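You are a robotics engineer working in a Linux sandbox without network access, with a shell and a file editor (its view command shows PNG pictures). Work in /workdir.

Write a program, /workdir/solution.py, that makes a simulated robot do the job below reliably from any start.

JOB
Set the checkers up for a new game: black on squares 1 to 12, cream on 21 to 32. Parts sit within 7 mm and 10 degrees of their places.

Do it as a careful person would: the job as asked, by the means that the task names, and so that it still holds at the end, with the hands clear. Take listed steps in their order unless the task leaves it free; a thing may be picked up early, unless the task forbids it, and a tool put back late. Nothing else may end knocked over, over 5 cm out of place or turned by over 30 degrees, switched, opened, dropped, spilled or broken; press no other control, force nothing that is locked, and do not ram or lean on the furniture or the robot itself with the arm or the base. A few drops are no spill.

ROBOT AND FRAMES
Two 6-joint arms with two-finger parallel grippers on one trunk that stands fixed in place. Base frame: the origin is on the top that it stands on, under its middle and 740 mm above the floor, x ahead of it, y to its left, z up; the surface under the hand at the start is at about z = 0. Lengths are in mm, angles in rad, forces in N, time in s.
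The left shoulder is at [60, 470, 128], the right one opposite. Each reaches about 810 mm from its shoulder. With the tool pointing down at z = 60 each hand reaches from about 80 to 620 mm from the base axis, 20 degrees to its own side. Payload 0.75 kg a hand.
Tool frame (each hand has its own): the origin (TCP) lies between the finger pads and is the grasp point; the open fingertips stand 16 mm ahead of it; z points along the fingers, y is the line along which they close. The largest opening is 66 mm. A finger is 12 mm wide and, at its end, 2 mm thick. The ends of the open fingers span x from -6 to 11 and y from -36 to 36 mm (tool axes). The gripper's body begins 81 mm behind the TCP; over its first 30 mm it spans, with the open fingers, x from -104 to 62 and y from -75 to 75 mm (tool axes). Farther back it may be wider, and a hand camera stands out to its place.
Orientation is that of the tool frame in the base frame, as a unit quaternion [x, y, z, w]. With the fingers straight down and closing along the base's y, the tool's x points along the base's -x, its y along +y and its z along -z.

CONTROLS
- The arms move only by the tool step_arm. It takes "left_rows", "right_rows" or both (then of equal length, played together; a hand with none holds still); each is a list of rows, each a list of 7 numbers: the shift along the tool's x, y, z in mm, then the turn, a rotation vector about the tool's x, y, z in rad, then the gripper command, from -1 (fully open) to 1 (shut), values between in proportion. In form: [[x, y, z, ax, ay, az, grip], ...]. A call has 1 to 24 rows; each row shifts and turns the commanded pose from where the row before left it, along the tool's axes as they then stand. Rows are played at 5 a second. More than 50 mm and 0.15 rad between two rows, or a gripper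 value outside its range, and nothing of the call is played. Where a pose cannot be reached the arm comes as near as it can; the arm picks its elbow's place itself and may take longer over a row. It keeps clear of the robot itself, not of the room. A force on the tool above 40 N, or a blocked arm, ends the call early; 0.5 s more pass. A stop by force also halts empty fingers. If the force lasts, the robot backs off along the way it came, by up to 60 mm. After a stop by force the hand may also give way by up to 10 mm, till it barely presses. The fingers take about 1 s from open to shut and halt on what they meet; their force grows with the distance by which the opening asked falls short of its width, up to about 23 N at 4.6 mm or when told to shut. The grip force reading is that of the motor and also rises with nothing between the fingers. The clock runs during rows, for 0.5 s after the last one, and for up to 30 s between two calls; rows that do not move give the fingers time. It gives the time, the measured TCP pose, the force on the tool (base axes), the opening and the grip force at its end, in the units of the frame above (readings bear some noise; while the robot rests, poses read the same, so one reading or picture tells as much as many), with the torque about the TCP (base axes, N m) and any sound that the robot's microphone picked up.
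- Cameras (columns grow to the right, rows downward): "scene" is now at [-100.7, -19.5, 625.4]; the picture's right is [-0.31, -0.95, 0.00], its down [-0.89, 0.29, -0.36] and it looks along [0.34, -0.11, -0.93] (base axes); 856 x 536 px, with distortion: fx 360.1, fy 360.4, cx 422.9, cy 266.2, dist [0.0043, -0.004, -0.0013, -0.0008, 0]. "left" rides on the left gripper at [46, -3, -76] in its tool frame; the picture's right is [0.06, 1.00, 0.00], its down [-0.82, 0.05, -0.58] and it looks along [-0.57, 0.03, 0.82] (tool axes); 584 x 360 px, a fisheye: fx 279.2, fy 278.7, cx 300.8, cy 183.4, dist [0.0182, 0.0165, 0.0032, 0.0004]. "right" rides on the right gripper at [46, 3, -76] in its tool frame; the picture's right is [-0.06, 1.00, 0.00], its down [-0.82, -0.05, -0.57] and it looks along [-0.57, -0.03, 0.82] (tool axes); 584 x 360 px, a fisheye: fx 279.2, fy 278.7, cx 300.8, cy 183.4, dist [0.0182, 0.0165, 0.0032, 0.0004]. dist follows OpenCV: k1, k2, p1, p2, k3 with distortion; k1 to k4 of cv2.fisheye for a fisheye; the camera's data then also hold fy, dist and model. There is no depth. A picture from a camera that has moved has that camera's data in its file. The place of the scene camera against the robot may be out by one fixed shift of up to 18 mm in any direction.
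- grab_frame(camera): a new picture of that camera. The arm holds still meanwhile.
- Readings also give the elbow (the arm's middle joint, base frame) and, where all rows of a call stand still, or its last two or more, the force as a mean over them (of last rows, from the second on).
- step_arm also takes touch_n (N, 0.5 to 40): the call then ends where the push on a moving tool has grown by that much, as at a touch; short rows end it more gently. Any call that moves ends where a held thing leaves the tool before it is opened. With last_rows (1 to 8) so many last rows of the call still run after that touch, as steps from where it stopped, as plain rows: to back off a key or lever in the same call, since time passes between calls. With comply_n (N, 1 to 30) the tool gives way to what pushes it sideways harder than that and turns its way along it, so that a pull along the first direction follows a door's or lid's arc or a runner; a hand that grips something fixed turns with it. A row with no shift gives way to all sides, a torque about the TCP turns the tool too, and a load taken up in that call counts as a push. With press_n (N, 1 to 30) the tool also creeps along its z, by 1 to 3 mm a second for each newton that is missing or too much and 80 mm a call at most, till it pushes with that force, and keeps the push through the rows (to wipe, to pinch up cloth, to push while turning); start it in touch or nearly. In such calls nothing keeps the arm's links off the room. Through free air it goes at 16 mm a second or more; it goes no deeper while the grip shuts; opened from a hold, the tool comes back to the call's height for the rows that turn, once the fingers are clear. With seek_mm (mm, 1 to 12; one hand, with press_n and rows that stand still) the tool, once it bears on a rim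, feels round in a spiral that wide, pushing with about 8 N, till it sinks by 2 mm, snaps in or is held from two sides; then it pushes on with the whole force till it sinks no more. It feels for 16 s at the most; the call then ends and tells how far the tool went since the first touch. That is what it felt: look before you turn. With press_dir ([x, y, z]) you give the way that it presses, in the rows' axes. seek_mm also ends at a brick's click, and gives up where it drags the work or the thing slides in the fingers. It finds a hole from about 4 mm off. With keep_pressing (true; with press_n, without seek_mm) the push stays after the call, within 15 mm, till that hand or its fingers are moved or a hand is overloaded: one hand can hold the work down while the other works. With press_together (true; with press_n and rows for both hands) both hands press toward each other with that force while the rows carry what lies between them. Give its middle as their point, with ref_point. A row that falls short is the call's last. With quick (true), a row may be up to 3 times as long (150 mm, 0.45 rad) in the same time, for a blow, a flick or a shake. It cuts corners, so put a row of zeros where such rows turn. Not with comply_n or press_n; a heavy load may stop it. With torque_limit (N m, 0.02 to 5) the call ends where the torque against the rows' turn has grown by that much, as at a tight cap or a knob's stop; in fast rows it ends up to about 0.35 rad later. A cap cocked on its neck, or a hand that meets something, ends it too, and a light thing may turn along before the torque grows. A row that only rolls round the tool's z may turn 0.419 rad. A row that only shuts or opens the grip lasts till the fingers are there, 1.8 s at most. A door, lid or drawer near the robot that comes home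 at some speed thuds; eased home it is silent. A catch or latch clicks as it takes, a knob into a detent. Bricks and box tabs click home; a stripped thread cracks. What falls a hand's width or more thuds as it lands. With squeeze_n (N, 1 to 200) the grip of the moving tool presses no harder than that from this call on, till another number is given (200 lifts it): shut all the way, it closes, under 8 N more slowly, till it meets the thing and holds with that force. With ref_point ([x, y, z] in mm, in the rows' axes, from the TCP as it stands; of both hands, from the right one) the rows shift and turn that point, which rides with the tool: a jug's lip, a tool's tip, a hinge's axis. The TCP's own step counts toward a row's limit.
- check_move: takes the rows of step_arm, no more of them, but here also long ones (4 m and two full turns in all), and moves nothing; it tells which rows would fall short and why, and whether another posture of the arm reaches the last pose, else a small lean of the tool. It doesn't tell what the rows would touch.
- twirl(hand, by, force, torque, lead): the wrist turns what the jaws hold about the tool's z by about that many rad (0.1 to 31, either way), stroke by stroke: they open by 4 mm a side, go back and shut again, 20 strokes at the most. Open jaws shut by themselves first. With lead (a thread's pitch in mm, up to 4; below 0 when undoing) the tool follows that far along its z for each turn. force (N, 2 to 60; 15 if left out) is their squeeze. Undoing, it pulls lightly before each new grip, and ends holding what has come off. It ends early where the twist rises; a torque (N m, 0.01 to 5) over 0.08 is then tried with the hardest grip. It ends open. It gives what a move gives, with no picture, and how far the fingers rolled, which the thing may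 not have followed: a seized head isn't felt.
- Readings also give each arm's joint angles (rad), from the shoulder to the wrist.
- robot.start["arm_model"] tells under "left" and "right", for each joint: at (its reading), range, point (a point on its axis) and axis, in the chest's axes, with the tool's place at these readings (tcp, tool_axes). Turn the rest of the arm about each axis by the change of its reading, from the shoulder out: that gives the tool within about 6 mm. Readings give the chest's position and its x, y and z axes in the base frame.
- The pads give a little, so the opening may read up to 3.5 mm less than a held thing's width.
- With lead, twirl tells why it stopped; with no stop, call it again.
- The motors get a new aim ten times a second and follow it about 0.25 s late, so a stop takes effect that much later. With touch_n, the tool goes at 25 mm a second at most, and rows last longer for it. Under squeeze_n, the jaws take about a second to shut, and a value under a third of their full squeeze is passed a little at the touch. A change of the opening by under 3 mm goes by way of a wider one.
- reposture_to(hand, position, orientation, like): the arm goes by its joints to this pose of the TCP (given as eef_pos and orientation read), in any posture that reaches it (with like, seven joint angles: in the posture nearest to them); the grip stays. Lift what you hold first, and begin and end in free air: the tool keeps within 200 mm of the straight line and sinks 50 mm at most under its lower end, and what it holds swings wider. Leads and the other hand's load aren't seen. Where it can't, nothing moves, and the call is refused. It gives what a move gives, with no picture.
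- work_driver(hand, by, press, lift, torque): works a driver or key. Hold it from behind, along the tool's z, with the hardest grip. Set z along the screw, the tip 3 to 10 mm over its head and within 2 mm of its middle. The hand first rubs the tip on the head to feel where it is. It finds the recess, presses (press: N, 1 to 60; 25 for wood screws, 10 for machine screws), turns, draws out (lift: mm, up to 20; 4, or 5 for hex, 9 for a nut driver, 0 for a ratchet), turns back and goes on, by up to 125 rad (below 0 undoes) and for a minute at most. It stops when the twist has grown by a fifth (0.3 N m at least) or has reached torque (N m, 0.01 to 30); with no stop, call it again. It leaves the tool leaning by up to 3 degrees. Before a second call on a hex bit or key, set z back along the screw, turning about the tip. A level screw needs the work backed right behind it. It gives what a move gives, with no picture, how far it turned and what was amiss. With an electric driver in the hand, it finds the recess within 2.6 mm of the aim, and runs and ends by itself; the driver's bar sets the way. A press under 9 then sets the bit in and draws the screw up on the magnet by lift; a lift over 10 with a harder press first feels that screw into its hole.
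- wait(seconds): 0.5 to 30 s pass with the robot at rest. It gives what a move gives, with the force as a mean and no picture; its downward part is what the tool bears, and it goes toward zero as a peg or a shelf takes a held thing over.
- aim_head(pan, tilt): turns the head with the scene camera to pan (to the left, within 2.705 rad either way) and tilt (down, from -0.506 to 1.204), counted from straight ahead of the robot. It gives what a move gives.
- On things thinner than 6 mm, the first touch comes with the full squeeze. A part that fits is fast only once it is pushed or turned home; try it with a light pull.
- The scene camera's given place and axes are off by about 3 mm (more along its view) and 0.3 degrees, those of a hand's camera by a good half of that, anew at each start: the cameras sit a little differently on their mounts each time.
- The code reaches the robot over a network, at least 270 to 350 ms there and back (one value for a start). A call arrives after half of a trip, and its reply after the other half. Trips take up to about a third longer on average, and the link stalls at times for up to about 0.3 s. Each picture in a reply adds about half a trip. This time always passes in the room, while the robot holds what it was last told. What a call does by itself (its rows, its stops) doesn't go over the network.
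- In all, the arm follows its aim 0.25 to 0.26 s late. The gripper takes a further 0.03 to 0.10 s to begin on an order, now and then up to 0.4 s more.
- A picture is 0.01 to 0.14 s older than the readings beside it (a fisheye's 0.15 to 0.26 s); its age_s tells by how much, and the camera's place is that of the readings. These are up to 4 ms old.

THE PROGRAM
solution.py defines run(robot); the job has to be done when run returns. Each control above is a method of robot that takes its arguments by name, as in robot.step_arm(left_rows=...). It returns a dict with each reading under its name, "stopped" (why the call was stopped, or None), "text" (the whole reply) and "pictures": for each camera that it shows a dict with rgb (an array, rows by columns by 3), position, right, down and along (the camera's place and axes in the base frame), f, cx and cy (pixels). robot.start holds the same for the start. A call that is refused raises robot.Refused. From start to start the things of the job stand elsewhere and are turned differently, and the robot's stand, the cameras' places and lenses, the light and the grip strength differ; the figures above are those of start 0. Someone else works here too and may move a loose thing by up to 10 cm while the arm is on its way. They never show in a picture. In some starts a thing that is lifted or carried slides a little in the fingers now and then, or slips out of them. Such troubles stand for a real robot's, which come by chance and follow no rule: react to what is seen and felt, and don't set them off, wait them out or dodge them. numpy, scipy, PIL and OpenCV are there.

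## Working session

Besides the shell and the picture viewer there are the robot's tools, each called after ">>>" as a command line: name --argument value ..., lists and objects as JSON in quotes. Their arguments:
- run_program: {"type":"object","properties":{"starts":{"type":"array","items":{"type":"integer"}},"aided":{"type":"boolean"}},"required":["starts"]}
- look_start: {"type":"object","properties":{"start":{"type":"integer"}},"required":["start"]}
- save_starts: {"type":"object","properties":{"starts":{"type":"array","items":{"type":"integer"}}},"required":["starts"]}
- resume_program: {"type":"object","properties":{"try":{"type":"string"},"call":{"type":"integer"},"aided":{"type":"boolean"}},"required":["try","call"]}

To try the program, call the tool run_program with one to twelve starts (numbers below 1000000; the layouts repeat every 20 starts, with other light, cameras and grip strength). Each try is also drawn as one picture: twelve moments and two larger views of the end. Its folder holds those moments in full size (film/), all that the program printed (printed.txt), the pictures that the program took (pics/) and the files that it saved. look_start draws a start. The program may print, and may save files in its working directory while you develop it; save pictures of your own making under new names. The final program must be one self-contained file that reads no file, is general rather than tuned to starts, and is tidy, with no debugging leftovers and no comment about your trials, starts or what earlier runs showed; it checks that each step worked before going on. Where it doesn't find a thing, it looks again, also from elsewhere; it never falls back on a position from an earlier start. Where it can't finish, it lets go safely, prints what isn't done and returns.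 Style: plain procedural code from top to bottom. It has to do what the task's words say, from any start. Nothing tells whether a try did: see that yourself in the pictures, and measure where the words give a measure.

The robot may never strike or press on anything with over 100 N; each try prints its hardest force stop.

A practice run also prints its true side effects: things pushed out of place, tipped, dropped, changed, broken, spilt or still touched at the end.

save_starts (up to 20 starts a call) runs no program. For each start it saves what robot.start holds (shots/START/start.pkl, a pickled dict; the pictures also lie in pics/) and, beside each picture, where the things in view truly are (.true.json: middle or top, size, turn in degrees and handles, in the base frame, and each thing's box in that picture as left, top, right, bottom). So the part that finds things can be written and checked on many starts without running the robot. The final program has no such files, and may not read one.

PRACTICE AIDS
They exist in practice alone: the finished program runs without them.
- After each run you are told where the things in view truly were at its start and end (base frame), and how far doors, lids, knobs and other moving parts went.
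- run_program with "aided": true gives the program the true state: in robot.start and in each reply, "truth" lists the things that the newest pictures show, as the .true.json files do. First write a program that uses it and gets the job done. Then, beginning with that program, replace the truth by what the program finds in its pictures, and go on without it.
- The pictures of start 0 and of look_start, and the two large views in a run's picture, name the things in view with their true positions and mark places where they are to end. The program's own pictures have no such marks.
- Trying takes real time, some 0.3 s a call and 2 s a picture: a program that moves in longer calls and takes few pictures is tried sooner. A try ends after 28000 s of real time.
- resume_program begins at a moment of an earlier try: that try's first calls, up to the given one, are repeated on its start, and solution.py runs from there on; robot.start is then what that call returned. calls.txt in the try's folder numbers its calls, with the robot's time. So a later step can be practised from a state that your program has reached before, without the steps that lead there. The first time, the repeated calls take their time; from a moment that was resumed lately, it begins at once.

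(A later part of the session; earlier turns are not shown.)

```bash
cd /workdir && grep next_move runs/009_start3/trace.txt | cut -c1-100; f(){ awk -v a=$2 -v b=$3 '$1>=a && $1<=b' runs/$1/trace.txt | grep -v -E "as_expected|[<>] (desc|sight|pick|put)|choose" | cut -c1-170; echo; }; f 009_start3 35 46; f 009_start3 65 77; f 009_start3 160 172; f 009_start5 67 79
```

```text
 30  next_move  = [c(-13.6,16.9,0|0.75,1.31) [-41.6  41.6   0. ]]
 60  next_move  = [b(12.9,41.1,0|0.71,0.34) [41.6 13.9  0. ]]
 90  next_move  = [b(16.0,-66.8,0|0.73,0.36) [ 41.6 -97.1   0. ]]
122  next_move  = [b(15.6,99.7,0|0.54,0.31) [41.6 69.4  0. ]]
155  next_move  = [c(-11.3,72.1,0|0.67,1.40) [-69.4  69.4   0. ]]
186  next_move  = [b(12.9,-13.4,0|0.63,0.34) [ 69.4 -69.4   0. ]]
217  next_move  = [c(42.7,-38.7,0|0.74,1.33) [-69.4 -41.6   0. ]]
249  next_move  = [b(-41.2,-67.2,0|0.73,0.32) [ 41.6 -41.6   0. ]]
280  next_move  = [c(156.1,173.1,-18|0.37,1.03) [-41.6 -69.4   0. ]]
308  next_move  = None
330  next_move  = None
 35     drive [-2.  -0.4 -4.2] -> at [-11.7  20.2  13.6] tip 13.4 lag [ 4.2 -2.3  0.5] tilt [ 0.7 -0.4] gap 37.8 
 36     drive [-2.1 -3.5 -3.4] -> at [-13.8  16.9   8.3] tip 8.0 lag [ 4.3 -2.1 -1.4] tilt [ 0.6 -0.6] gap 37.8 
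 37     look #8  n 155 at [-14.3  17.2   8.3] tip 8.0 dshift [-0.3  0.2 -0.1] twist [-1.2  0.3 -1. ]
 37      men_round view [-13.9  16.7   0. ] = [c(-41.2,-10.7,0|0.80,1.12) c(-14.0,16.6,0|0.73,0.96)]
 38     drive [ 0.3 -0.6 -4.7] -> at [-14.1  17.5   6.4] tip 6.3 lag [ 4.  -1.2  1.5] tilt [ 0.8 -0.1] gap 37.8 
 39     drive [ 0.1 -0.8 -3.5] -> at [-14.5  16.5   2.5] tip 2.3 lag [ 3.5 -1.3  1. ] tilt [ 0.8 -0.3] gap 37.8 
 40     drive [ 0.  0. -1.] -> at [-14.6  16.2   2. ] tip 1.8 lag [ 3.4 -1.6  1.6] tilt [ 0.8 -0.3] gap 37.8 
 41   drive [0.4 0.8 3. ] -> at [-14.5  16.9   1.4] tip 1.3 lag [ 3.1 -1.7 -2.1] tilt [ 0.9 -0. ] gap 37.8 
 42   drive [0. 0. 0.] -> at [-15.4  16.    1.5] tip 1.4 lag [ 2.2 -2.5 -1.9] tilt [ 0.6 -0.3] gap 19.6 
 43   drive [ 2.5  4.7 20.1] -> at [-13.8  19.8  15.5] tip 15.1 lag [ 1.3 -3.5 -8. ] tilt [1.6 1.7] gap 19.6 
 44   drive [0.  0.  8.4] -> at [-14.9  18.   21.7] tip 21.3 lag [  0.2  -5.3 -10.3] tilt [1.5 1.5] gap 19.6 
 46   drive [-6.5 18.3  0. ] -> at [-19.4  37.9  28.5] tip 28.4 lag [ 2.2 -3.7 -3.5] tilt [ 0.4 -0.2] gap 19.6 

 65     drive [-2.8 -1.8 -6.9] -> at [13.4 40.9 11.9] tip 11.8 lag [ 4.5 -0.7  1.4] tilt [ 0.5 -0.3] gap 37.5 
 66     drive [-0.6 -0.1 -2.3] -> at [12.6 40.6 10. ] tip 9.9 lag [ 4.3 -0.9  1.8] tilt [ 0.5 -0.3] gap 37.5 
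 67     drive [ 0.2  0.2 -1.4] -> at [12.7 40.8  8.2] tip 8.1 lag [ 4.2 -0.8  1.3] tilt [ 0.5 -0.3] gap 37.5 
 68     look #13  n 130 at [12.2 40.9  7.9] tip 7.8 dshift [-0.3 -0.  -0.1] twist [-1.1  0.5 -1.1]
 68      men_round view [12.8 40.8  0. ] = [c(-11.4,72.0,0|0.70,1.08) b(12.5,41.1,0|0.66,0.19)]
 69     drive [ 0.3  0.1 -4.5] -> at [12.5 40.8  3.8] tip 3.7 lag [ 4.  -0.9  1.6] tilt [ 0.5 -0.2] gap 37.5 
 70     drive [ 0.   0.  -1.6] -> at [12.1 40.4  2.1] tip 1.9 lag [ 3.6 -1.3  1.5] tilt [ 0.3 -0.5] gap 37.5 
 71   drive [0.4 0.7 3. ] -> at [12.  40.4  1.9] tip 1.7 lag [ 3.1 -2.  -1.7] tilt [ 0.3 -0.5] gap 37.5 
 72   drive [0. 0. 0.] -> at [13.2 41.2  1.8] tip 1.7 lag [ 4.3 -1.3 -1.8] tilt [ 0.6 -0.2] gap 19.7 
 73   drive [ 2.4  4.2 20.1] -> at [14.  44.3 16.6] tip 16.2 lag [ 2.7 -2.3 -7.1] tilt [1.6 1.5] gap 19.7 
 74   drive [0.  0.  8.3] -> at [12.8 42.  21.7] tip 21.4 lag [  1.4  -4.7 -10.3] tilt [1.5 1.3] gap 19.7 
 76   drive [ 50.3 -32.7   0. ] -> at [62.2 10.4 31. ] tip 30.8 lag [ 0.6 -3.4 -1. ] tilt [ 0.5 -0.5] gap 19.8 
 77   look #14  n 110 at [63.7 16.  31. ] tip 30.8 dshift [ 1.6  5.5 -0.2] twist [-1.2  0.4 -1.4]
 77    men_round view [41.6 13.9  0. ] = [c(42.1,-36.2,0|0.37,1.39)]
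 77    held_offset  view = [ 0.  -0.4 -0. ]

160     drive [-2.4  0.3 -8.2] -> at [-11.7  72.5  15.6] tip 15.4 lag [ 3.1 -0.8  1.6] tilt [ 0.6 -0.4] gap 37.7 
161     drive [ 0.1 -0.1 -4.8] -> at [-11.6  72.8  10.4] tip 10.2 lag [ 3.1 -0.4  1.3] tilt [ 0.6 -0.3] gap 37.7 
162     drive [ 0.  -0.4 -1.5] -> at [-11.8  72.3   8.7] tip 8.5 lag [ 2.8 -0.6  1.1] tilt [ 0.6 -0.3] gap 37.7 
163     look #28  n 148 at [-12.5  72.5   8.6] tip 8.5 dshift [-0.2  0.3  0.1] twist [-1.2  0.1 -1.2]
163      men_round view [-11.6  72.4   0. ] = [c(-39.9,40.9,0|0.79,1.06) c(-39.9,99.7,0|0.72,1.19) c(-11.7,72.2,0|0.70,0.95) b(38.4,71.2,0|0.28,0.24)]
164     drive [ 0.9 -0.3 -5. ] -> at [-12.3  71.8   4.3] tip 4.1 lag [ 1.8 -1.   1.6] tilt [ 0.7 -0.3] gap 37.7 
165     drive [ 0.   0.  -1.9] -> at [-12.2  72.    1.9] tip 1.6 lag [ 1.9 -0.8  1.1] tilt [ 0.7 -0.4] gap 37.7 
166   drive [0.3 0.7 3. ] -> at [-11.9  72.6   1.8] tip 1.6 lag [ 1.8 -1.  -2. ] tilt [ 0.8 -0.2] gap 37.7 
167   drive [0. 0. 0.] -> at [-11.6  71.9   1.6] tip 1.4 lag [ 2.1 -1.6 -2.2] tilt [ 0.8 -0.3] gap 19.9 
168   drive [ 2.   4.4 20.1] -> at [-10.8  74.5  14.4] tip 14.1 lag [ 0.9 -3.4 -9.4] tilt [1.4 1.1] gap 19.9 
169   drive [0.  0.  8.1] -> at [-11.8  72.   20.6] tip 20.3 lag [ -0.1  -6.  -11.4] tilt [1.3 0.9] gap 19.9 
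171   drive [-37.7  -8.6   0. ] -> at [-44.8  67.6  25.1] tip 24.9 lag [ 4.6 -1.7 -6.9] tilt [ 0.3 -0.8] gap 19.9 
172   look #29  n 147 at [-46.3  61.9  25.1] tip 24.9 dshift [-0.7 -5.7  0.1] twist [-1.2  0.1 -0.8]
172    men_round view [-69.4  69.4   0. ] = [c(-70.7,19.2,0|0.37,1.31)]
172    held_offset  view = [-1.1  0.6 -0. ]

 67     drive [-1.5 -2.  -2.5] -> at [14.3 42.5 10.5] tip 10.3 lag [ 2.5 -1.4  0.9] tilt [ 0.2 -0.7] gap 37.7 
 68     drive [-1.2 -1.5 -1.5] -> at [13.3 40.5  7.6] tip 7.3 lag [ 2.6 -1.9 -0.4] tilt [ 0.1 -0.9] gap 37.7 
 69     look #13  n 133 at [12.6 40.5  7.6] tip 7.4 dshift [-0.2 -0.2 -0.1] twist [-1.6 -1.4  2.4]
 69      men_round view [13.2 41.   0. ] = [c(-11.2,72.0,0|0.75,1.09) b(12.6,41.2,0|0.64,0.19) b(63.4,44.3,0|0.24,0.09)]
 70     drive [-0.1  0.7 -4.2] -> at [13.  40.6  5.3] tip 5.2 lag [ 2.7 -2.3  1.6] tilt [ 0.3 -0.3] gap 37.7 
 71     drive [ 0.   0.  -2.7] -> at [12.9 41.7  3.3] tip 3.2 lag [ 2.5 -1.3  2.3] tilt [ 0.4 -0.2] gap 37.7 
 72     drive [ 0.   0.  -1.5] -> at [12.6 41.6  1.9] tip 1.8 lag [ 2.2 -1.4  2.4] tilt [ 0.4 -0.2] gap 37.7 
 73   drive [0.4 0.7 3. ] -> at [12.8 41.9  1.5] tip 1.4 lag [ 2.  -1.8 -1. ] tilt [ 0.4 -0.2] gap 37.7 
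 74   drive [0. 0. 0.] -> at [13.  42.1  1.3] tip 1.3 lag [ 2.2 -1.5 -1.2] tilt [ 0.5 -0.1] gap 19.4 
 75   drive [ 2.4  4.2 20.1] -> at [14.4 44.4 15. ] tip 14.6 lag [ 1.2 -3.4 -7.7] tilt [1.4 1.4] gap 19.4 
 76   drive [0.  0.  9.4] -> at [12.6 41.9 21.2] tip 20.8 lag [ -0.5  -5.9 -10.8] tilt [1.3 1.2] gap 19.4 
 78   drive [ 48.5 -33.9   0. ] -> at [60.5 11.3 30.5] tip 30.4 lag [-1.1 -2.5 -1.5] tilt [ 0.3 -0.4] gap 19.4 
 79   look #14  n 104 at [63.9 20.4 30.8] tip 30.7 dshift [3.6 9.1 0.2] twist [-1.9 -1.5  1.9]
 79    men_round view [41.6 13.9  0. ] = [c(42.4,-36.1,0|0.38,1.38)]
 79    held_offset  view = [-0.3 -0.2 -0. ]
```

```bash
cd /workdir && ls && ls dev runs | head -80 && cat dev/main.py
```

```text
dev
pics
runs
shots
solution.py
start0
dev:
a_geom.py
b_men.py
data.pkl
debug.py
exp2.py
exp_base.py
exp_common.py
lv.py
main.py
mont.py
relock.py
show.py
sum.py
t1.py
t10.py
t11.py
t12.py
t13.py
t14.py
t2.py
t3.py
t4.py
t5.py
t6.py
t7.py
t8.py
t9.py
vis0.py

runs:
002_start11
003_start11
004_start10
004_start11
005_start11
006_start7
007_start0
007_start10
007_start14
007_start16
007_start18
007_start3
007_start5
007_start8
008_start18
008_start3
009_start3
009_start5
"""Set the checkers up for a new game: black on squares 1 to 12, cream on 21 to 32.

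The head camera finds the board. From then on the board's own grid tells, in every hand
picture, where the fingers truly are; the arm's readings only bridge the way between pictures.
The men are moved one at a time, and after anything unexpected the whole board is looked over anew.

Board frame: origin in the middle of the playing surface, x from one player to the other, z up.
Pinch frame: the tool's axes, with the origin midway between the ends of the fingers.
Poses are 4 x 4 matrices, lengths are in mm.
"""
from types import SimpleNamespace

import cv2
import numpy as np
from scipy.optimize import least_squares
from scipy.spatial.transform import Rotation

SQUARE = 27.75
FIELD = 4 * SQUARE              # half the width of the playing field
BOARD = 125.0                   # half the width of the board with its rim
RIM = 2.0                       # height of the rim
TABLE = -18.0                   # height of the table
MAN_RADIUS = 10.5
MAN_HEIGHT = 5.5
HOMES = {"black": range(1, 13), "cream": range(21, 33)}
AT_HOME = 4.5                   # a man farther than this from its square's middle is set anew

PINCH = np.array([4.0, 0.0, 16.0])      # the pinch point in the tool frame
DOWN = np.diag([-1.0, 1.0, -1.0])       # the tool's axes with the fingers straight down
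PAD = 5.0                       # half the width of a finger's end
FULL_GAP = 66.0
WORK_GAP = 38.0
TIP_HEIGHT = 1.3                # fingers that touch the board would drag it along
TRAVEL_HEIGHT = 32.0


# ---------------------------------------------------------------- geometry

def frame(axes, origin):
    pose = np.eye(4)
    pose[:3, :3], pose[:3, 3] = axes, origin
    return pose


def transform(pose, points):
    return np.asarray(points) @ pose[:3, :3].T + pose[:3, 3]


def turn(yaw):
    return Rotation.from_euler("z", yaw).as_matrix()


def yaw_of(pose):
    return np.arctan2(pose[1, 0], pose[0, 0])


def apart(a, b):
    return np.linalg.norm(np.asarray(a)[..., :2] - np.asarray(b)[..., :2], axis=-1)


def extent(points):
    """How far out from the board's middle the points lie, along the board's axes."""
    return np.abs(np.asarray(points)[..., :2]).max(-1)


def square_centre(number, facing):
    """facing is 1 where squares 1 to 4 lie toward +x, else -1."""
    row, k = divmod(number - 1, 4)
    return facing * SQUARE * np.array([3.5 - row, 2 * k + row % 2 - 3.5, 0])


def patch(centre, z, reach, pitch):
    """A level square raster of points; rows run along x, columns along y."""
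    n = int(np.ceil(reach / pitch))
    steps = pitch * np.arange(-n, n + 1)
    x, y = np.meshgrid(centre[0] + steps, centre[1] + steps, indexing="ij")
    return np.stack([x, y, np.full_like(x, z)], -1)


# ---------------------------------------------------------------- pictures

def camera_pose(picture):
    axes = np.array([picture["right"], picture["down"], picture["along"]], float).T
    return frame(Rotation.from_matrix(axes).as_matrix(), picture["position"])


def make_view(picture, pose, mount=None, gap=None):
    """A picture with its camera's pose; mount is a hand camera's pose in the pinch frame."""
    return SimpleNamespace(picture=picture, grey=picture["rgb"].mean(2, dtype=np.float32), pose=pose, mount=mount, gap=gap)


def sample(view, points):
    """The grey values at a raster of points, and which of the points are in plain sight."""
    picture, k = view.picture, view.picture["dist"]
    rays = (points - view.pose[:3, 3]) @ view.pose[:3, :3]
    x, y = (rays[..., i] / np.maximum(rays[..., 2], 1e-3) for i in (0, 1))
    r2 = np.minimum(x * x + y * y, 4.0) + 1e-12
    if picture["model"] == "fisheye":
        t = np.arctan(np.sqrt(r2))
        scale = t * np.polyval([*k[::-1], 1], t * t) / np.sqrt(r2)
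        u, v = x * scale, y * scale
    else:
        scale = np.polyval([k[4], k[1], k[0], 1], r2)
        u = x * scale + 2 * k[2] * x * y + k[3] * (r2 + 2 * x * x)
        v = y * scale + 2 * k[3] * x * y + k[2] * (r2 + 2 * y * y)
    u = (picture["f"] * u + picture["cx"]).astype(np.float32)
    v = (picture["fy"] * v + picture["cy"]).astype(np.float32)
    grey = np.maximum(cv2.remap(view.grey, u, v, cv2.INTER_CUBIC, borderMode=cv2.BORDER_REPLICATE), 0)
    seen = (r2 < 2.6) & (u > 1) & (v > 1) & (u < view.grey.shape[1] - 2) & (v < view.grey.shape[0] - 2)
    if view.mount is not None:
        seen &= ~behind_fingers(view, rays)
    return grey, seen


def behind_fingers(view, rays):
    """Which of a hand camera's rays meet the fingers, or a man that they hold."""
    rays = rays @ view.mount[:3, :3].T
    hit = view.mount[:3, 3] - rays * view.mount[2, 3] / np.maximum(rays[..., 2:], 1e-3)
    ahead, beside = -hit[..., 0], np.abs(hit[..., 1]) - view.gap / 2
    fingers = (ahead > 0.2 * beside - PAD - 3) & (beside > np.maximum(ahead - PAD, 0) * (0.04 + 0.0064 * view.gap) - 1.5)
    return fingers | ((view.gap < 2.4 * MAN_RADIUS) & (apart(hit, (0, 0)) < 1.5 * MAN_RADIUS))


def measure_mount(picture, mount):
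    """A hand camera's true pose in the pinch frame, from the outlines of the wide open fingers.

    None unless both stand out against plain, bright ground.
    """
    view, corners = make_view(picture, mount), []
    for side in (1, -1):
        points = patch((0, side * FULL_GAP / 2), 0, 10, 0.1)[:, ::side]
        grey, _ = sample(view, points)
        dark, bright = np.percentile(grey, [10, 75])
        finger = grey < (dark + bright) / 2
        if bright < 1.6 * dark + 10 or finger[-1].any() or finger[:, 0].any():
            return None
        corner = np.flatnonzero(finger.any(1))[-1]
        edge = points[0, finger[max(corner - 70, 0):corner - 20].argmax(1), 1]
        if edge.std() > 0.3:
            return None
        corners.append([points[corner, 0, 0] - PAD, edge.mean(), 0])
    skew, spacing, _ = np.subtract(*corners)
    if abs(skew) > 1 or abs(spacing - FULL_GAP) > 4:
        return None
    return frame(mount[:3, :3], (mount[:3, 3] - np.mean(corners, 0)) * FULL_GAP / spacing - [0, 0, 0.2])


# ---------------------------------------------------------------- finding the board

def search_grid(view, reach, yaws):
    """The pose, within reach of the origin, at which the 49 inner corners of the grid show best."""
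    pitch = SQUARE / 12
    grey, seen = sample(view, patch((0, 0), 0, reach + 1.5 * FIELD, pitch))
    level = np.log(cv2.GaussianBlur(grey, (0, 0), 0.5) + 10)
    middle, n = len(level) // 2, int(reach / pitch)
    distance = apart(patch((0, 0), 0, n, 1), (0, 0)) * pitch
    best, found = -np.inf, None
    for yaw in yaws:
        warp = cv2.getRotationMatrix2D((middle, middle), -np.degrees(yaw), 1)
        image = cv2.warpAffine(level, warp, level.shape)
        valid = cv2.erode(cv2.warpAffine(seen.astype(np.float32), warp, level.shape), np.ones((5, 5)))[2:-2, 2:-2] > 0.9
        diagonals = (image[:-4, :-4], image[4:, 4:]), (image[:-4, 4:], image[4:, :-4])
        corner = [valid * (np.clip(4 * np.minimum(*light) - 2 * np.maximum(*light) - sum(dark), 0, 1) - 0.4)
                  for light, dark in (diagonals, diagonals[::-1])]
        total = np.zeros(distance.shape, np.float32)
        for i in range(-3, 4):
            for j in range(-3, 4):
                row, col = middle - 2 - n + 12 * i, middle - 2 - n + 12 * j
                total += corner[(i + j) % 2][row:row + 2 * n + 1, col:col + 2 * n + 1]
        total = cv2.GaussianBlur(total, (0, 0), 1.2) - 0.6 * distance / reach
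        i, j = np.unravel_index(total.argmax(), total.shape)
        if total[i, j] > best:
            best, found = total[i, j], frame(turn(yaw), turn(yaw) @ [(i - n) * pitch, (j - n) * pitch, 0])
    return found


def grid_edges():
    """Points on the edges between squares, with their normals from dark to light."""
    along = [(j + t) * SQUARE for j in range(-4, 4) for t in (0.15, 0.5, 0.85)]
    across = np.array([[i * SQUARE, a, 0] for i in range(-3, 4) for a in along])
    points = np.vstack([across, across[:, [1, 0, 2]]])
    normals = np.repeat(np.eye(3)[:2], len(across), 0)
    normals[np.floor((points + normals) / SQUARE).sum(1) % 2 == 1] *= -1
    return points, normals


def edges_in_sight(view):
    return sample(view, grid_edges()[0][None])[1].sum()


def fit_grid(view, stiffness):
    """Adjust the view's pose till the grid lies on the edges in the picture; count the edges that fit.

    stiffness holds the camera's tilt to what was expected.
    """
    points, normals = grid_edges()
    expected = view.pose[2, :3].copy()
    for reach in (8, 5, 3, 1.5):
        pitch = max(reach / 10, 0.25)
        offsets = np.arange(-reach - 1.5, reach + 1.6, pitch)
        profile, seen = sample(view, points[:, None] + offsets[:, None] * normals[:, None])
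        slope = cv2.GaussianBlur(np.gradient(profile, axis=1), (0, 0), sigmaX=0.7 / pitch, sigmaY=0.01)
        k = slope[:, 1:-1].argmax(1) + 1
        before, peak, after = (slope[np.arange(len(k)), k + d] for d in (-1, 0, 1))
        offset = offsets[k] + pitch * np.clip((before - after) / np.minimum(before - 2 * peak + after, -1e-6) / 2, -1, 1)
        use = seen.all(1) & (np.abs(offset) < reach)
        if use.sum() < 12:
            return 0
        use &= peak >= 0.3 * np.percentile(peak[use], 70)
        rays = (points + offset[:, None] * normals - view.pose[:3, 3])[use] @ view.pose[:3, :3]

        def adjusted(x):
            return frame(Rotation.from_rotvec(x[3:] / 200).as_matrix() @ view.pose[:3, :3], view.pose[:3, 3] + x[:3])

        def misfit(x):
            pose = adjusted(x)
            ways = rays @ pose[:3, :3].T
            hits = pose[:3, 3] - ways * pose[2, 3] / ways[:, 2:]
            off = ((hits - points[use]) * normals[use]).sum(1)
            return np.append(off / np.hypot(1, 4 * off / reach), stiffness * (pose[2, :3] - expected))

        fit = least_squares(misfit, np.zeros(6), max_nfev=30)
        view.pose = adjusted(fit.x)
    return (np.abs(fit.fun[:-3]) < 0.3).sum()


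def lock_on(view, reach, max_yaw, stiffness):
    """Correct the view's pose by the grid, if that shows within reach and max_yaw degrees of its expected place."""
    expected = view.pose
    view.pose = np.linalg.inv(search_grid(view, reach, np.radians(np.arange(-max_yaw, max_yaw + 1, 2.5)))) @ view.pose
    fit_grid(view, stiffness)
    recount = search_grid(view, 2.2 * SQUARE, [0])
    view.pose[:3, 3] -= SQUARE * np.round(recount[:3, 3] / SQUARE)
    if fit_grid(view, stiffness) >= max(30, 0.35 * edges_in_sight(view)):
        return True
    view.pose = expected
    return False


def read_facing(views, men):
    """Which way round the board lies: each number is printed in the corner toward square 4."""
    votes = []
    for number in range(1, 33):
        centre = square_centre(number, 1)
        if all(apart(man.place, centre) > 2 * MAN_RADIUS for man in men):
            for view in views:
                corners = [sample(view, patch(centre + side * np.array([8, 8, 0]), 0, 4, 0.5)) for side in (1, -1)]
                if all(seen.all() for _, seen in corners):
                    votes.append(corners[0][0].std() - corners[1][0].std())
    return 1 if np.sign(votes).sum() >= 0 else -1


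# ---------------------------------------------------------------- finding the men

def arc_field(grey, pitch, faint):
    """The doubled direction of the edges and ridges in an image; of length 1 where they are not faint."""
    level = cv2.GaussianBlur(np.log(grey + 20), (0, 0), 0.35 / pitch)
    gx, gy = np.gradient(level, pitch)
    (gxx, gxy), gyy = np.gradient(gx, pitch), np.gradient(gy, pitch, axis=1)
    field = (gx + 1j * gy) ** 2 + 10 * (gxx - gyy + 2j * gxy) * (gxx + gyy)
    return field / (np.abs(field) + faint ** 2)


def find_rings(views, points, faint):
    """The men whose tops lie in a raster of points, told by their concentric rings; the clearest first.

    Only slanting arcs count, so the board's own edges do not. Views from straight above weigh most.
    """
    pitch = apart(points[0, 0], points[0, 1])
    arcs, blend, total = 0, 0, 1e-9
    for view in views:
        grey, seen = sample(view, points)
        sight = view.pose[:3, 3] - points
        steep = sight[..., 2] ** 2 / (sight ** 2).sum(-1)
        weight = cv2.erode(seen.astype(np.float32), np.ones((5, 5))) * steep ** 8
        field = arc_field(grey, pitch, faint)
        arcs = arcs + weight * np.array([field.imag, (field ** 2 / (np.abs(field) + 1e-6)).imag])
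        blend, total = blend + weight * grey, total + weight
    x, y, _ = patch((0, 0), 0, MAN_RADIUS + 1, pitch).transpose(2, 0, 1)
    disc = (np.hypot(x, y) > 3) & (np.hypot(x, y) < MAN_RADIUS + 0.7)
    rings = sum(cv2.filter2D(part / total, -1, disc * np.sin(n * np.arctan2(y, x)) / disc.sum(), borderType=cv2.BORDER_CONSTANT)
                for n, part in zip((2, 4), arcs))
    blend, covered, men = blend / total, total > 1e-6, []
    while rings.max() > 0.23:
        strength = rings.max()
        distance = apart(points, points.reshape(-1, 3)[rings.argmax()])
        if covered[distance < MAN_RADIUS].mean() > 0.75:
            top = points[(distance < 3) & (rings > 0.8 * strength)].mean(0)
            bright = np.percentile(blend[covered & (distance < 8)], 30) / (np.percentile(blend[covered & (distance < 30)], 85) + 1)
            men.append(SimpleNamespace(place=top - [0, 0, MAN_HEIGHT], colour="cream" if bright > 0.6 else "black", strength=strength, bright=bright))
        rings[distance < 1.3 * MAN_RADIUS] = 0
    return men


def men_on_board(views, centre=(0, 0), reach=BOARD + 5):
    men = find_rings(views, patch(centre, MAN_HEIGHT, reach, 0.6), 0.08)
    return [man for man in men if extent(man.place) < BOARD - 3]


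def men_on_table(views, centre, reach):
    men = find_rings(views, patch(centre, TABLE + MAN_HEIGHT, reach, 0.8), 0.03)
    return [man for man in men if extent(man.place) > BOARD + MAN_RADIUS / 2]


def men_round(view, place):
    """The men in one view that lie near a place, on the same level."""
    return (men_on_table if place[2] < TABLE / 2 else men_on_board)([view], place, 50)


def nearest(men, place, reach):
    man = min(men, key=lambda man: apart(man.place, place), default=None)
    return man if man is not None and apart(man.place, place) < reach else None


# ---------------------------------------------------------------- moving a hand

def tool_pose(reply, side):
    """The pinch frame in the base frame, as the motors read it."""
< truncated lines 375-437 >
...   hand.read, hand.gap = tool_pose(reply, hand.side), reply[hand.side + "_finger_gap"]
        if reply["stopped"]:
            hand.aim = hand.read
            return False
    hand.aim = goal
    return True


def nudge(hand, step, stride=5, **options):
    """Shift the hand's aim by a step in the board frame."""
    return drive(hand, frame(hand.aim[:3, :3], hand.aim[:3, 3] + hand.board[:3, :3] @ step), stride, **options)


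def swing_up(hand, height):
    """Lift the aim by the shoulder joint alone.

    In a straight lift the wrist would turn while the shoulder still sticks, and drag the fingers sideways.
    """
    arm = hand.aim[:3, 3] - hand.shoulder
    swing = Rotation.from_rotvec(np.cross(arm, [0, 0, height]) / apart(arm, (0, 0)) ** 2).as_matrix()
    return drive(hand, frame(swing @ hand.aim[:3, :3], hand.shoulder + swing @ arm), 10)


def set_gap(hand, gap):
    hand.asked_gap = gap
    return drive(hand, hand.aim)


def rise(hand, height):
    """Lift the aim straight up to a height over the board, if it lies lower."""
    short = height - (hand.aim[2, 3] + hand.shift[2] - hand.board[2, 3])
    return short < 1 or nudge(hand, [0, 0, short], 10)


def travel(hand, place, height, yaw=0.0):
    """Go, clear of all men, to a height over a place."""
    return rise(hand, TRAVEL_HEIGHT) and drive(hand, aim_for(hand, [*place[:2], height], yaw))


def descend(hand, place, height, yaw):
    """Lower the fingers over a place to a height, in ever shorter steps; False if they are held up."""
    slack = 0.0
    for _ in range(10):
        above = tip_height(hand) - height
        if above < 0.6:
            break
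        step = max(0.7 * above, min(above, 1.5))
        across = (place - true_pose(hand)[:3, 3])[:2] * (tip_height(hand) - place[2] > MAN_HEIGHT)
        goal = frame(aim_for(hand, place, yaw)[:3, :3], hand.aim[:3, 3] + hand.board[:3, :3] @ [*across, -step])
        if not drive(hand, goal, 5):
            return False
        sunk = above - (tip_height(hand) - height)
        slack = slack + step if sunk < 0.3 else 0.0
        if slack > 4 and above < MAN_HEIGHT + 1:
            break
    return tip_height(hand) - height < 1.5


def lift_off(hand):
    return swing_up(hand, 20) and rise(hand, TRAVEL_HEIGHT)


def withdraw(hand):
    """Take the hand to its own side, out of the way of the other one and of the head camera."""
    rest = np.array([330, 430 if hand.side == "left" else -430, 235])
    drive(hand, frame(hand.aim[:3, :3], [*hand.aim[:2, 3], max(hand.aim[2, 3], 120)]))
    drive(hand, frame(DOWN, rest))


# ---------------------------------------------------------------- looking

def grab(robot, camera):
    return robot.grab_frame(camera=camera)["pictures"][camera]


def look(hand, leeway=10):
    """A hand picture, with the readings' error taken from the grid in it; None if the board is not where it was."""
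    picture = grab(hand.robot, hand.side)
    hand.read = camera_pose(picture) @ np.linalg.inv(hand.nominal_mount)
    expected = true_pose(hand)
    view = make_view(picture, expected @ hand.mount, hand.mount, hand.gap)
    if edges_in_sight(view) < 60:
        return view
    if not lock_on(view, 30 + leeway, 7.5, 10):
        return None
    found = view.pose @ np.linalg.inv(hand.mount)
    if apart(found[:3, 3], expected[:3, 3]) > leeway:
        return None
    found = hand.board @ found
    hand.twist, hand.shift = found[:3, :3] @ hand.read[:3, :3].T, found[:3, 3] - hand.read[:3, 3]
    return view


def find_board(robot):
    """The board's pose in the base frame, by the head camera, which looks about if need be; else None."""
    guess = frame(np.eye(3), [300, 0, -TABLE])
    for head in (None, (0.0, 1.1), (-0.6, 1.1), (0.6, 1.1), (0.0, 0.8)):
        if head:
            robot.aim_head(pan=head[0], tilt=head[1])
        picture = grab(robot, "scene")
        view = make_view(picture, np.linalg.inv(guess) @ camera_pose(picture))
        if lock_on(view, 450, 90, 2000):
            board = camera_pose(picture) @ np.linalg.inv(view.pose)
            return frame(turn(yaw_of(board)), [*board[:2, 3], -TABLE])
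    return None


def calibrate(hand):
    """Measure where the hand's camera sits, over bare table; False if no such spot was found."""
    for x, y in ((110, 0), (110, -50), (110, 50), (140, -25), (0, -230), (0, 230), (60, -240), (60, 240)):
        place = [x, y, 0] @ hand.board[:3, :3]
        if within_reach(hand, aim_for(hand, place + [0, 0, 110], 0.0)) and travel(hand, place, 110):
            hand.mount = measure_mount(grab(hand.robot, hand.side), hand.nominal_mount)
        if hand.mount is not None:
            return True
    return False


def views_from(hand, places, height, leeway):
    """Views from places given along the robot's axes from the board's middle; None if the board has moved."""
    views = []
    for x, y in places:
        place = [x, y, height] @ hand.board[:3, :3]
        if within_reach(hand, aim_for(hand, place, 0.0)) and travel(hand, place, height):
            views.append(look(hand, leeway))
            if views[-1] is None:
                return None
    return views


def survey(hand, wide):
    """All men on and round the board, with wide also those far from it; None if the board has moved."""
    rise(hand, TRAVEL_HEIGHT)
    if hand.held is None:
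        set_gap(hand, FULL_GAP)
    high = views_from(hand, [(-100, 0)], 200, 45)
    low = high and views_from(hand, [(-75, 55), (-5, 55), (65, 55), (65, -55), (-5, -55), (-75, -55)], 85, 10)
    if not low:
        return None
    men = men_on_board(low)
    for man in [man for man in men if man.strength < 0.33]:
        view = travel(hand, man.place + [20, 0, 0] @ hand.board[:3, :3], 45) and look(hand)
        if not view:
            return None
        men = without(men, man) + [other for other in men_round(view, man.place) if apart(other.place, man.place) < 6 and other.strength > 0.33]
    hand.facing = read_facing(low, men)
    if wide:
        high += views_from(hand, [(-130, -150), (0, -190), (150, -170), (170, 0), (150, 170), (0, 190), (-130, 120)], 150, 15) or []
    return men + men_on_table(high + low, (0, 0), 380 if wide else 260)


# ---------------------------------------------------------------- choosing

def footprint(hand, place, yaw, height):
    """The ground that the fingers sweep as they shut round a place, at a height above their ends."""
    x = np.linspace(-PAD - 0.15 * height, PAD + 0.25 * height, 5)
    y = np.linspace(MAN_RADIUS, WORK_GAP / 2 + 2 + 0.3 * height, 5)
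    points = np.stack(np.meshgrid(x, [*y, *-y], [0]), -1).reshape(-1, 3)
    return transform(frame(hand_axes(hand, yaw), place), points)


def room_from_men(hand, place, yaw, others):
    fingers = footprint(hand, place, yaw, MAN_HEIGHT)
    return min((apart(fingers, man.place).min() - MAN_RADIUS for man in others), default=np.inf)


def room_from_edge(hand, place, yaw):
    """On the table, the fingers' distance from the board's wall; on the board, that from its rim."""
    if place[2] < TABLE / 2:
        return extent(footprint(hand, place, yaw, RIM - TABLE)).min() - BOARD
    return FIELD - extent(footprint(hand, place, yaw, RIM)).max()


def choose_yaw(hand, place, others):
    """The turn of the hand that leaves the fingers most room and keeps the board in view; None if out of reach."""
    def merit(yaw):
        inward = hand_axes(hand, yaw)[:2, 0] @ place[:2] / FIELD
        edge = np.clip(room_from_edge(hand, place, yaw), -20 if place[2] < TABLE / 2 else -1, 6)
        return min(room_from_men(hand, place, yaw, others), 8) + edge + 0.3 * inward - abs(yaw)

    for yaw in sorted(np.radians(np.arange(-90, 91, 15)), key=merit, reverse=True)[:6]:
        if within_reach(hand, aim_for(hand, place, yaw)):
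            return yaw
    return None


def open_homes(men, facing):
    """The squares that still lack their man, as (number, colour)."""
    return [(number, colour) for colour, numbers in HOMES.items() for number in numbers
            if not any(man.colour == colour and apart(man.place, square_centre(number, facing)) < AT_HOME for man in men)]


def is_free(place, others):
    return nearest(others, place, 2 * MAN_RADIUS + 2) is None


def without(men, man):
    return [other for other in men if other is not man]


def next_move(hand, men):
    """A man and the place to set it on; None if nothing is left that can be done."""
    homes = open_homes(men, hand.facing)
    on_board = [man for man in men if man.place[2] > TABLE / 2]
    strays = [man for man in on_board if all(apart(man.place, square_centre(number, hand.facing)) >= AT_HOME for number in HOMES[man.colour])]
    moves = []
    for man in [hand.held] if hand.held else men:
        places = [square_centre(number, hand.facing) for number, colour in homes if colour == man.colour]
        if man is hand.held or any(man is stray for stray in strays):
            moves += [(apart(man.place, place), man, place) for place in places]
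            if man is hand.held or any(apart(man.place, square_centre(number, hand.facing)) < 2 * MAN_RADIUS + 2 for number, _ in homes):
                moves += [(2000 + apart(man.place, place), man, place) for place in (square_centre(n, hand.facing) for n in range(13, 21))]
        elif man.place[2] < TABLE / 2 and len(places) > sum(stray.colour == man.colour for stray in strays):
            moves += [(1000 + apart(man.place, place) + TABLE_SIDE * transform(hand.board, man.place)[1], man, place) for place in places]
    moves = [move for move in moves if is_free(move[2], without(men, move[1]))]
    return min(moves, key=lambda move: move[0])[1:] if moves else None


TABLE_SIDE = 2


# ---------------------------------------------------------------- moving a man

def is_holding(hand):
    return 1.4 * MAN_RADIUS < hand.gap < 2.3 * MAN_RADIUS


def as_expected(seen, men, place):
    """Whether no man has turned up near a place since the board was looked over."""
    return all(nearest(men, man.place, 6) for man in seen if apart(man.place, place) < 36 and man.strength > 0.35)


def sight_man(hand, man, men):
    """Look at a man from where the hand is and note its place; False if things do not lie as they did."""
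    view = look(hand)
    seen = men_round(view, man.place) if view else []
    found = nearest(seen, man.place, 20 if man.place[2] < TABLE / 2 else 8)
    if found is None or found.colour != man.colour:
        return False
    man.place = found.place
    return as_expected(seen, men, man.place)


def floor_height(hand, place, yaw):
    return RIM if room_from_edge(hand, place, yaw) < 0 else 0.0


def pick_up(hand, man, men):
    """Take a man into the fingers and lift it; False if that did not work."""
    yaw = choose_yaw(hand, man.place, without(men, man))
    hand.asked_gap = WORK_GAP
    if yaw is None or not (travel(hand, man.place, TRAVEL_HEIGHT, yaw) and sight_man(hand, man, men)):
        return False
    if man.place[2] < TABLE / 2:
        if not (descend(hand, man.place, 5, yaw) and sight_man(hand, man, men) and descend(hand, man.place, TABLE + 9, yaw) and sight_man(hand, man, men)):
            return False
        if not descend(hand, man.place, TABLE + 5, yaw):
            return False
        nudge(hand, [0, 0, -12], 1, touch_n=6)
    else:
        if not (descend(hand, man.place, MAN_HEIGHT + 3, yaw) and sight_man(hand, man, men)):
            return False
        if not descend(hand, man.place, floor_height(hand, man.place, yaw) + TIP_HEIGHT, yaw):
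            return False
        swing_up(hand, 3)
    set_gap(hand, 0)
    if not is_holding(hand):
        set_gap(hand, WORK_GAP)
        return False
    hand.held = man
    man.grip_depth = man.place[2] + MAN_HEIGHT - true_pose(hand)[2, 3]
    return lift_off(hand) and is_holding(hand)


def held_offset(hand, view):
    """Where the held man's middle lies in the pinch frame; None if no man shows between the fingers."""
    points = patch((0, 0), -np.clip(hand.held.grip_depth, 2, MAN_HEIGHT), 20, 0.4)
    man = nearest(find_rings([make_view(view.picture, hand.mount)], points, 0.05), (0, 0), 9)
    return None if man is None else man.place * [1, 1, 0]


def put_down(hand, place, men):
    """Set the held man on a place and see that it lies there; False if that did not work."""
    man, others = hand.held, without(men, hand.held)
    yaw = choose_yaw(hand, place, others)
    if yaw is None:
        return False
    axes = hand_axes(hand, yaw)
    if not travel(hand, place - 20 * axes[:, 0], TRAVEL_HEIGHT, yaw):
        return False
    view = look(hand)
    if view is None or not is_holding(hand) or not as_expected(men_round(view, place), others, place):
        return False
    offset = held_offset(hand, view)
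    spot = place if offset is None else place - axes @ offset
    if not (travel(hand, spot, TRAVEL_HEIGHT, yaw) and descend(hand, spot, MAN_HEIGHT + 3, yaw)):
        return False
    view = look(hand)
    if view is None or not is_holding(hand):
        return False
    offset = held_offset(hand, view)
    spot = spot if offset is None else place - axes @ offset
    if not descend(hand, spot, max(floor_height(hand, place, yaw) + TIP_HEIGHT, MAN_HEIGHT - man.grip_depth + 0.3), yaw):
        return False
    swing_up(hand, 3)
    set_gap(hand, WORK_GAP)
    hand.held, man.place = None, place
    return lift_off(hand) and sight_man(hand, man, men)


# ---------------------------------------------------------------- the job

def set_up(hand):
    """Move men till the board is set up; returns what is not done, or None."""
    men, wide, undone = None, False, "the board could not be looked over"
    for _ in range(40):
        if not is_holding(hand):
            hand.held = None
        fresh = men is None
        if fresh:
            men = survey(hand, wide)
        if men is None:
            withdraw(hand)
            hand.board = find_board(hand.robot)
            if hand.board is None:
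                return "the board is no longer to be seen"
            continue
        homes = open_homes(men, hand.facing)
        undone = "squares %s lack their men" % [number for number, _ in homes] if homes else None
        move = next_move(hand, men)
        if move is None:
            if fresh and (wide or not homes):
                break
            men, wide = None, bool(homes)
        elif not ((hand.held or pick_up(hand, move[0], men)) and put_down(hand, move[1], men)):
            men = None
    return undone


def run(robot):
    hands = [new_hand(robot, side) for side in ("left", "right")]
    for hand in hands:
        withdraw(hand)
    board = find_board(robot)
    if board is None:
        print("Not done: the board is not to be seen.")
        return
    hand = hands[0] if board[1, 3] > 0 else hands[1]
    hand.board = board
    undone = set_up(hand) if calibrate(hand) else "the hand's camera does not show the fingers"
    withdraw(hand)
    print("Not done: %s." % undone if undone else "The checkers are set up.")
```

```bash
cd /workdir && cat dev/debug.py dev/sum.py dev/lv.py
```

```text
# ======== debugging wrapper (development only)
import pickle, time, traceback
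np.set_printoptions(suppress=True, precision=1, linewidth=200)
LOG=[]; TXT=[]; DEPTH=[0]; NCALL=[0]
def say(*a):
    TXT.append('%3d '%NCALL[0]+'  '*DEPTH[0]+' '.join(str(x) for x in a))
def fm(m):
    return None if m is None else '%s(%.1f,%.1f,%.0f|%.2f,%.2f)'%(m.colour[0],*m.place,getattr(m,'strength',0),getattr(m,'bright',0))
def fa(x):
    if isinstance(x,SimpleNamespace):
        if hasattr(x,'colour'): return fm(x)
        if hasattr(x,'picture'): return 'view'
        return ''
    if isinstance(x,(list,tuple)) and len(x) and isinstance(x[0],SimpleNamespace): return '['+' '.join(fa(i) for i in x)+']'
    if isinstance(x,(float,np.floating)): return '%.2f'%x
    if isinstance(x,np.ndarray) and x.shape==(4,4): return 'pose%s'%x[:3,3]
    return str(x)
def wrapf(name,enter=False,args=True):
    f=globals()[name]
    def g(*a,**k):
        s=' '.join(fa(x) for x in a if not (isinstance(x,list) and len(x)>5)) if args else ''
        if enter: say('>',name,s)
        DEPTH[0]+=enter
        try: r=f(*a,**k)
        finally: DEPTH[0]-=enter
        say('<' if enter else '',name,'' if enter else s,'=',fa(r))
        return r
    globals()[name]=g
for n in ('survey','pick_up','put_down','sight_man','descend'): wrapf(n,True)
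for n in ('next_move','choose_yaw','held_offset','men_round','find_board','as_expected'): wrapf(n)
wrapf('measure_mount',args=False)
_drive=drive
def drive(hand,goal,stride=30,**o):
    a=hand.aim; r=_drive(hand,goal,stride,**o)
    if hand.board is not None:
        P=true_pose(hand); tilt=np.degrees(P[:2,2])
        say('drive',(goal-a)[:3,3],'-> at',P[:3,3],'tip %.1f'%tip_height(hand),'lag',(hand.read-hand.aim)[:3,3],'tilt',tilt,'gap %.1f'%hand.gap,'' if r else 'STOPPED')
    return r
_look=look
def look(hand,*a):
    old=hand.shift; v=_look(hand,*a); pic=LAST[0]
    vv=v or make_view(pic,true_pose(hand)@hand.mount,hand.mount,hand.gap)
    say('look #%d'%len(LOG),'LOST' if v is None else '','n',edges_in_sight(vv),'at',true_pose(hand)[:3,3],'tip %.1f'%tip_height(hand),'dshift',hand.shift-old,'twist',np.degrees(Rotation.from_matrix(hand.twist).as_rotvec()))
    LOG.append(dict(pic=pic,pose=vv.pose,ok=v is not None,mount=hand.mount,gap=hand.gap,board=hand.board,call=NCALL[0]))
    return v
LAST=[None]
class Spy:
    def __init__(s,r): s.r=r; s.start=r.start; s.Refused=r.Refused
    def __getattr__(s,n):
        f=getattr(s.r,n)
        def g(**k):
            NCALL[0]+=1
            out=f(**k)
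            if n=='grab_frame': LAST[0]=out['pictures'][k['camera']]
            if out.get('stopped'): say('!! stopped:',out['stopped'])
            if n=='check_move' and 'short' in out['text']: say('!! check',out['text'][:200].replace('\n',' | '))
            for key in out:
                if 'sound' in key or 'heard' in key: say('!!',key,out[key])
            return out
        return g
_run=run
def run(robot):
    try: _run(Spy(robot))
    except Exception: print(traceback.format_exc()[-900:])
    open('trace.txt','w').write('\n'.join(TXT)+'\n')
    pickle.dump([{k:v for k,v in l.items() if k!='pic'}|{'pic':{k:v for k,v in l['pic'].items()}} for l in LOG],open('log.pkl','wb'))
    print('calls',NCALL[0],'surveys',sum('> survey' in t for t in TXT),'picks',sum('> pick_up' in t for t in TXT),'fails',sum(t.endswith('= False') and ('< pick_up' in t or '< put_down' in t) for t in TXT),'cpu %.0f'%time.process_time())
import sys,glob,re
for d in sorted(sum([glob.glob('runs/'+a+'*') for a in sys.argv[1:]],[])):
    try: T=open(d+'/trace.txt').read().split('\n')
    except Exception as e: print(d,e); continue
    print('==',d,open(d+'/printed.txt').read().strip().replace('\n',' | ')[-300:])
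    for t in T:
        m=re.search(r'dshift \[([^\]]*)\]',t)
        big=m and max(abs(float(x)) for x in m.group(1).split())>3.5 and ' n 3' not in t
        if big or re.search(r'LOST|= False|!!|> survey|= None',t) and 'changed by as much' not in t and 'next_move' not in t: print('  ',t[:170])
import sys,time; sys.path.insert(0,'dev')
from main import *; from mont import *
import pickle
np.set_printoptions(suppress=True,precision=2,linewidth=200)
def load(run): return pickle.load(open(f'runs/{run}/log.pkl','rb'))
def V(l): return make_view(l['pic'],l['pose'],l['mount'],l['gap'])
def rect(l,centre=(0,0),z=5.5,reach=130,pitch=0.6,mask=True):
    v=V(l); ch=[]
    for c in (2,1,0):
        v.grey=l['pic']['rgb'][...,c].astype(np.float32); g,seen=sample(v,patch(centre,z,reach,pitch)); ch.append(g)
    im=np.clip(np.stack(ch,-1),0,255).astype(np.uint8)
    if mask: im[~seen]//=3
    return im[::-1,::-1].copy()
```

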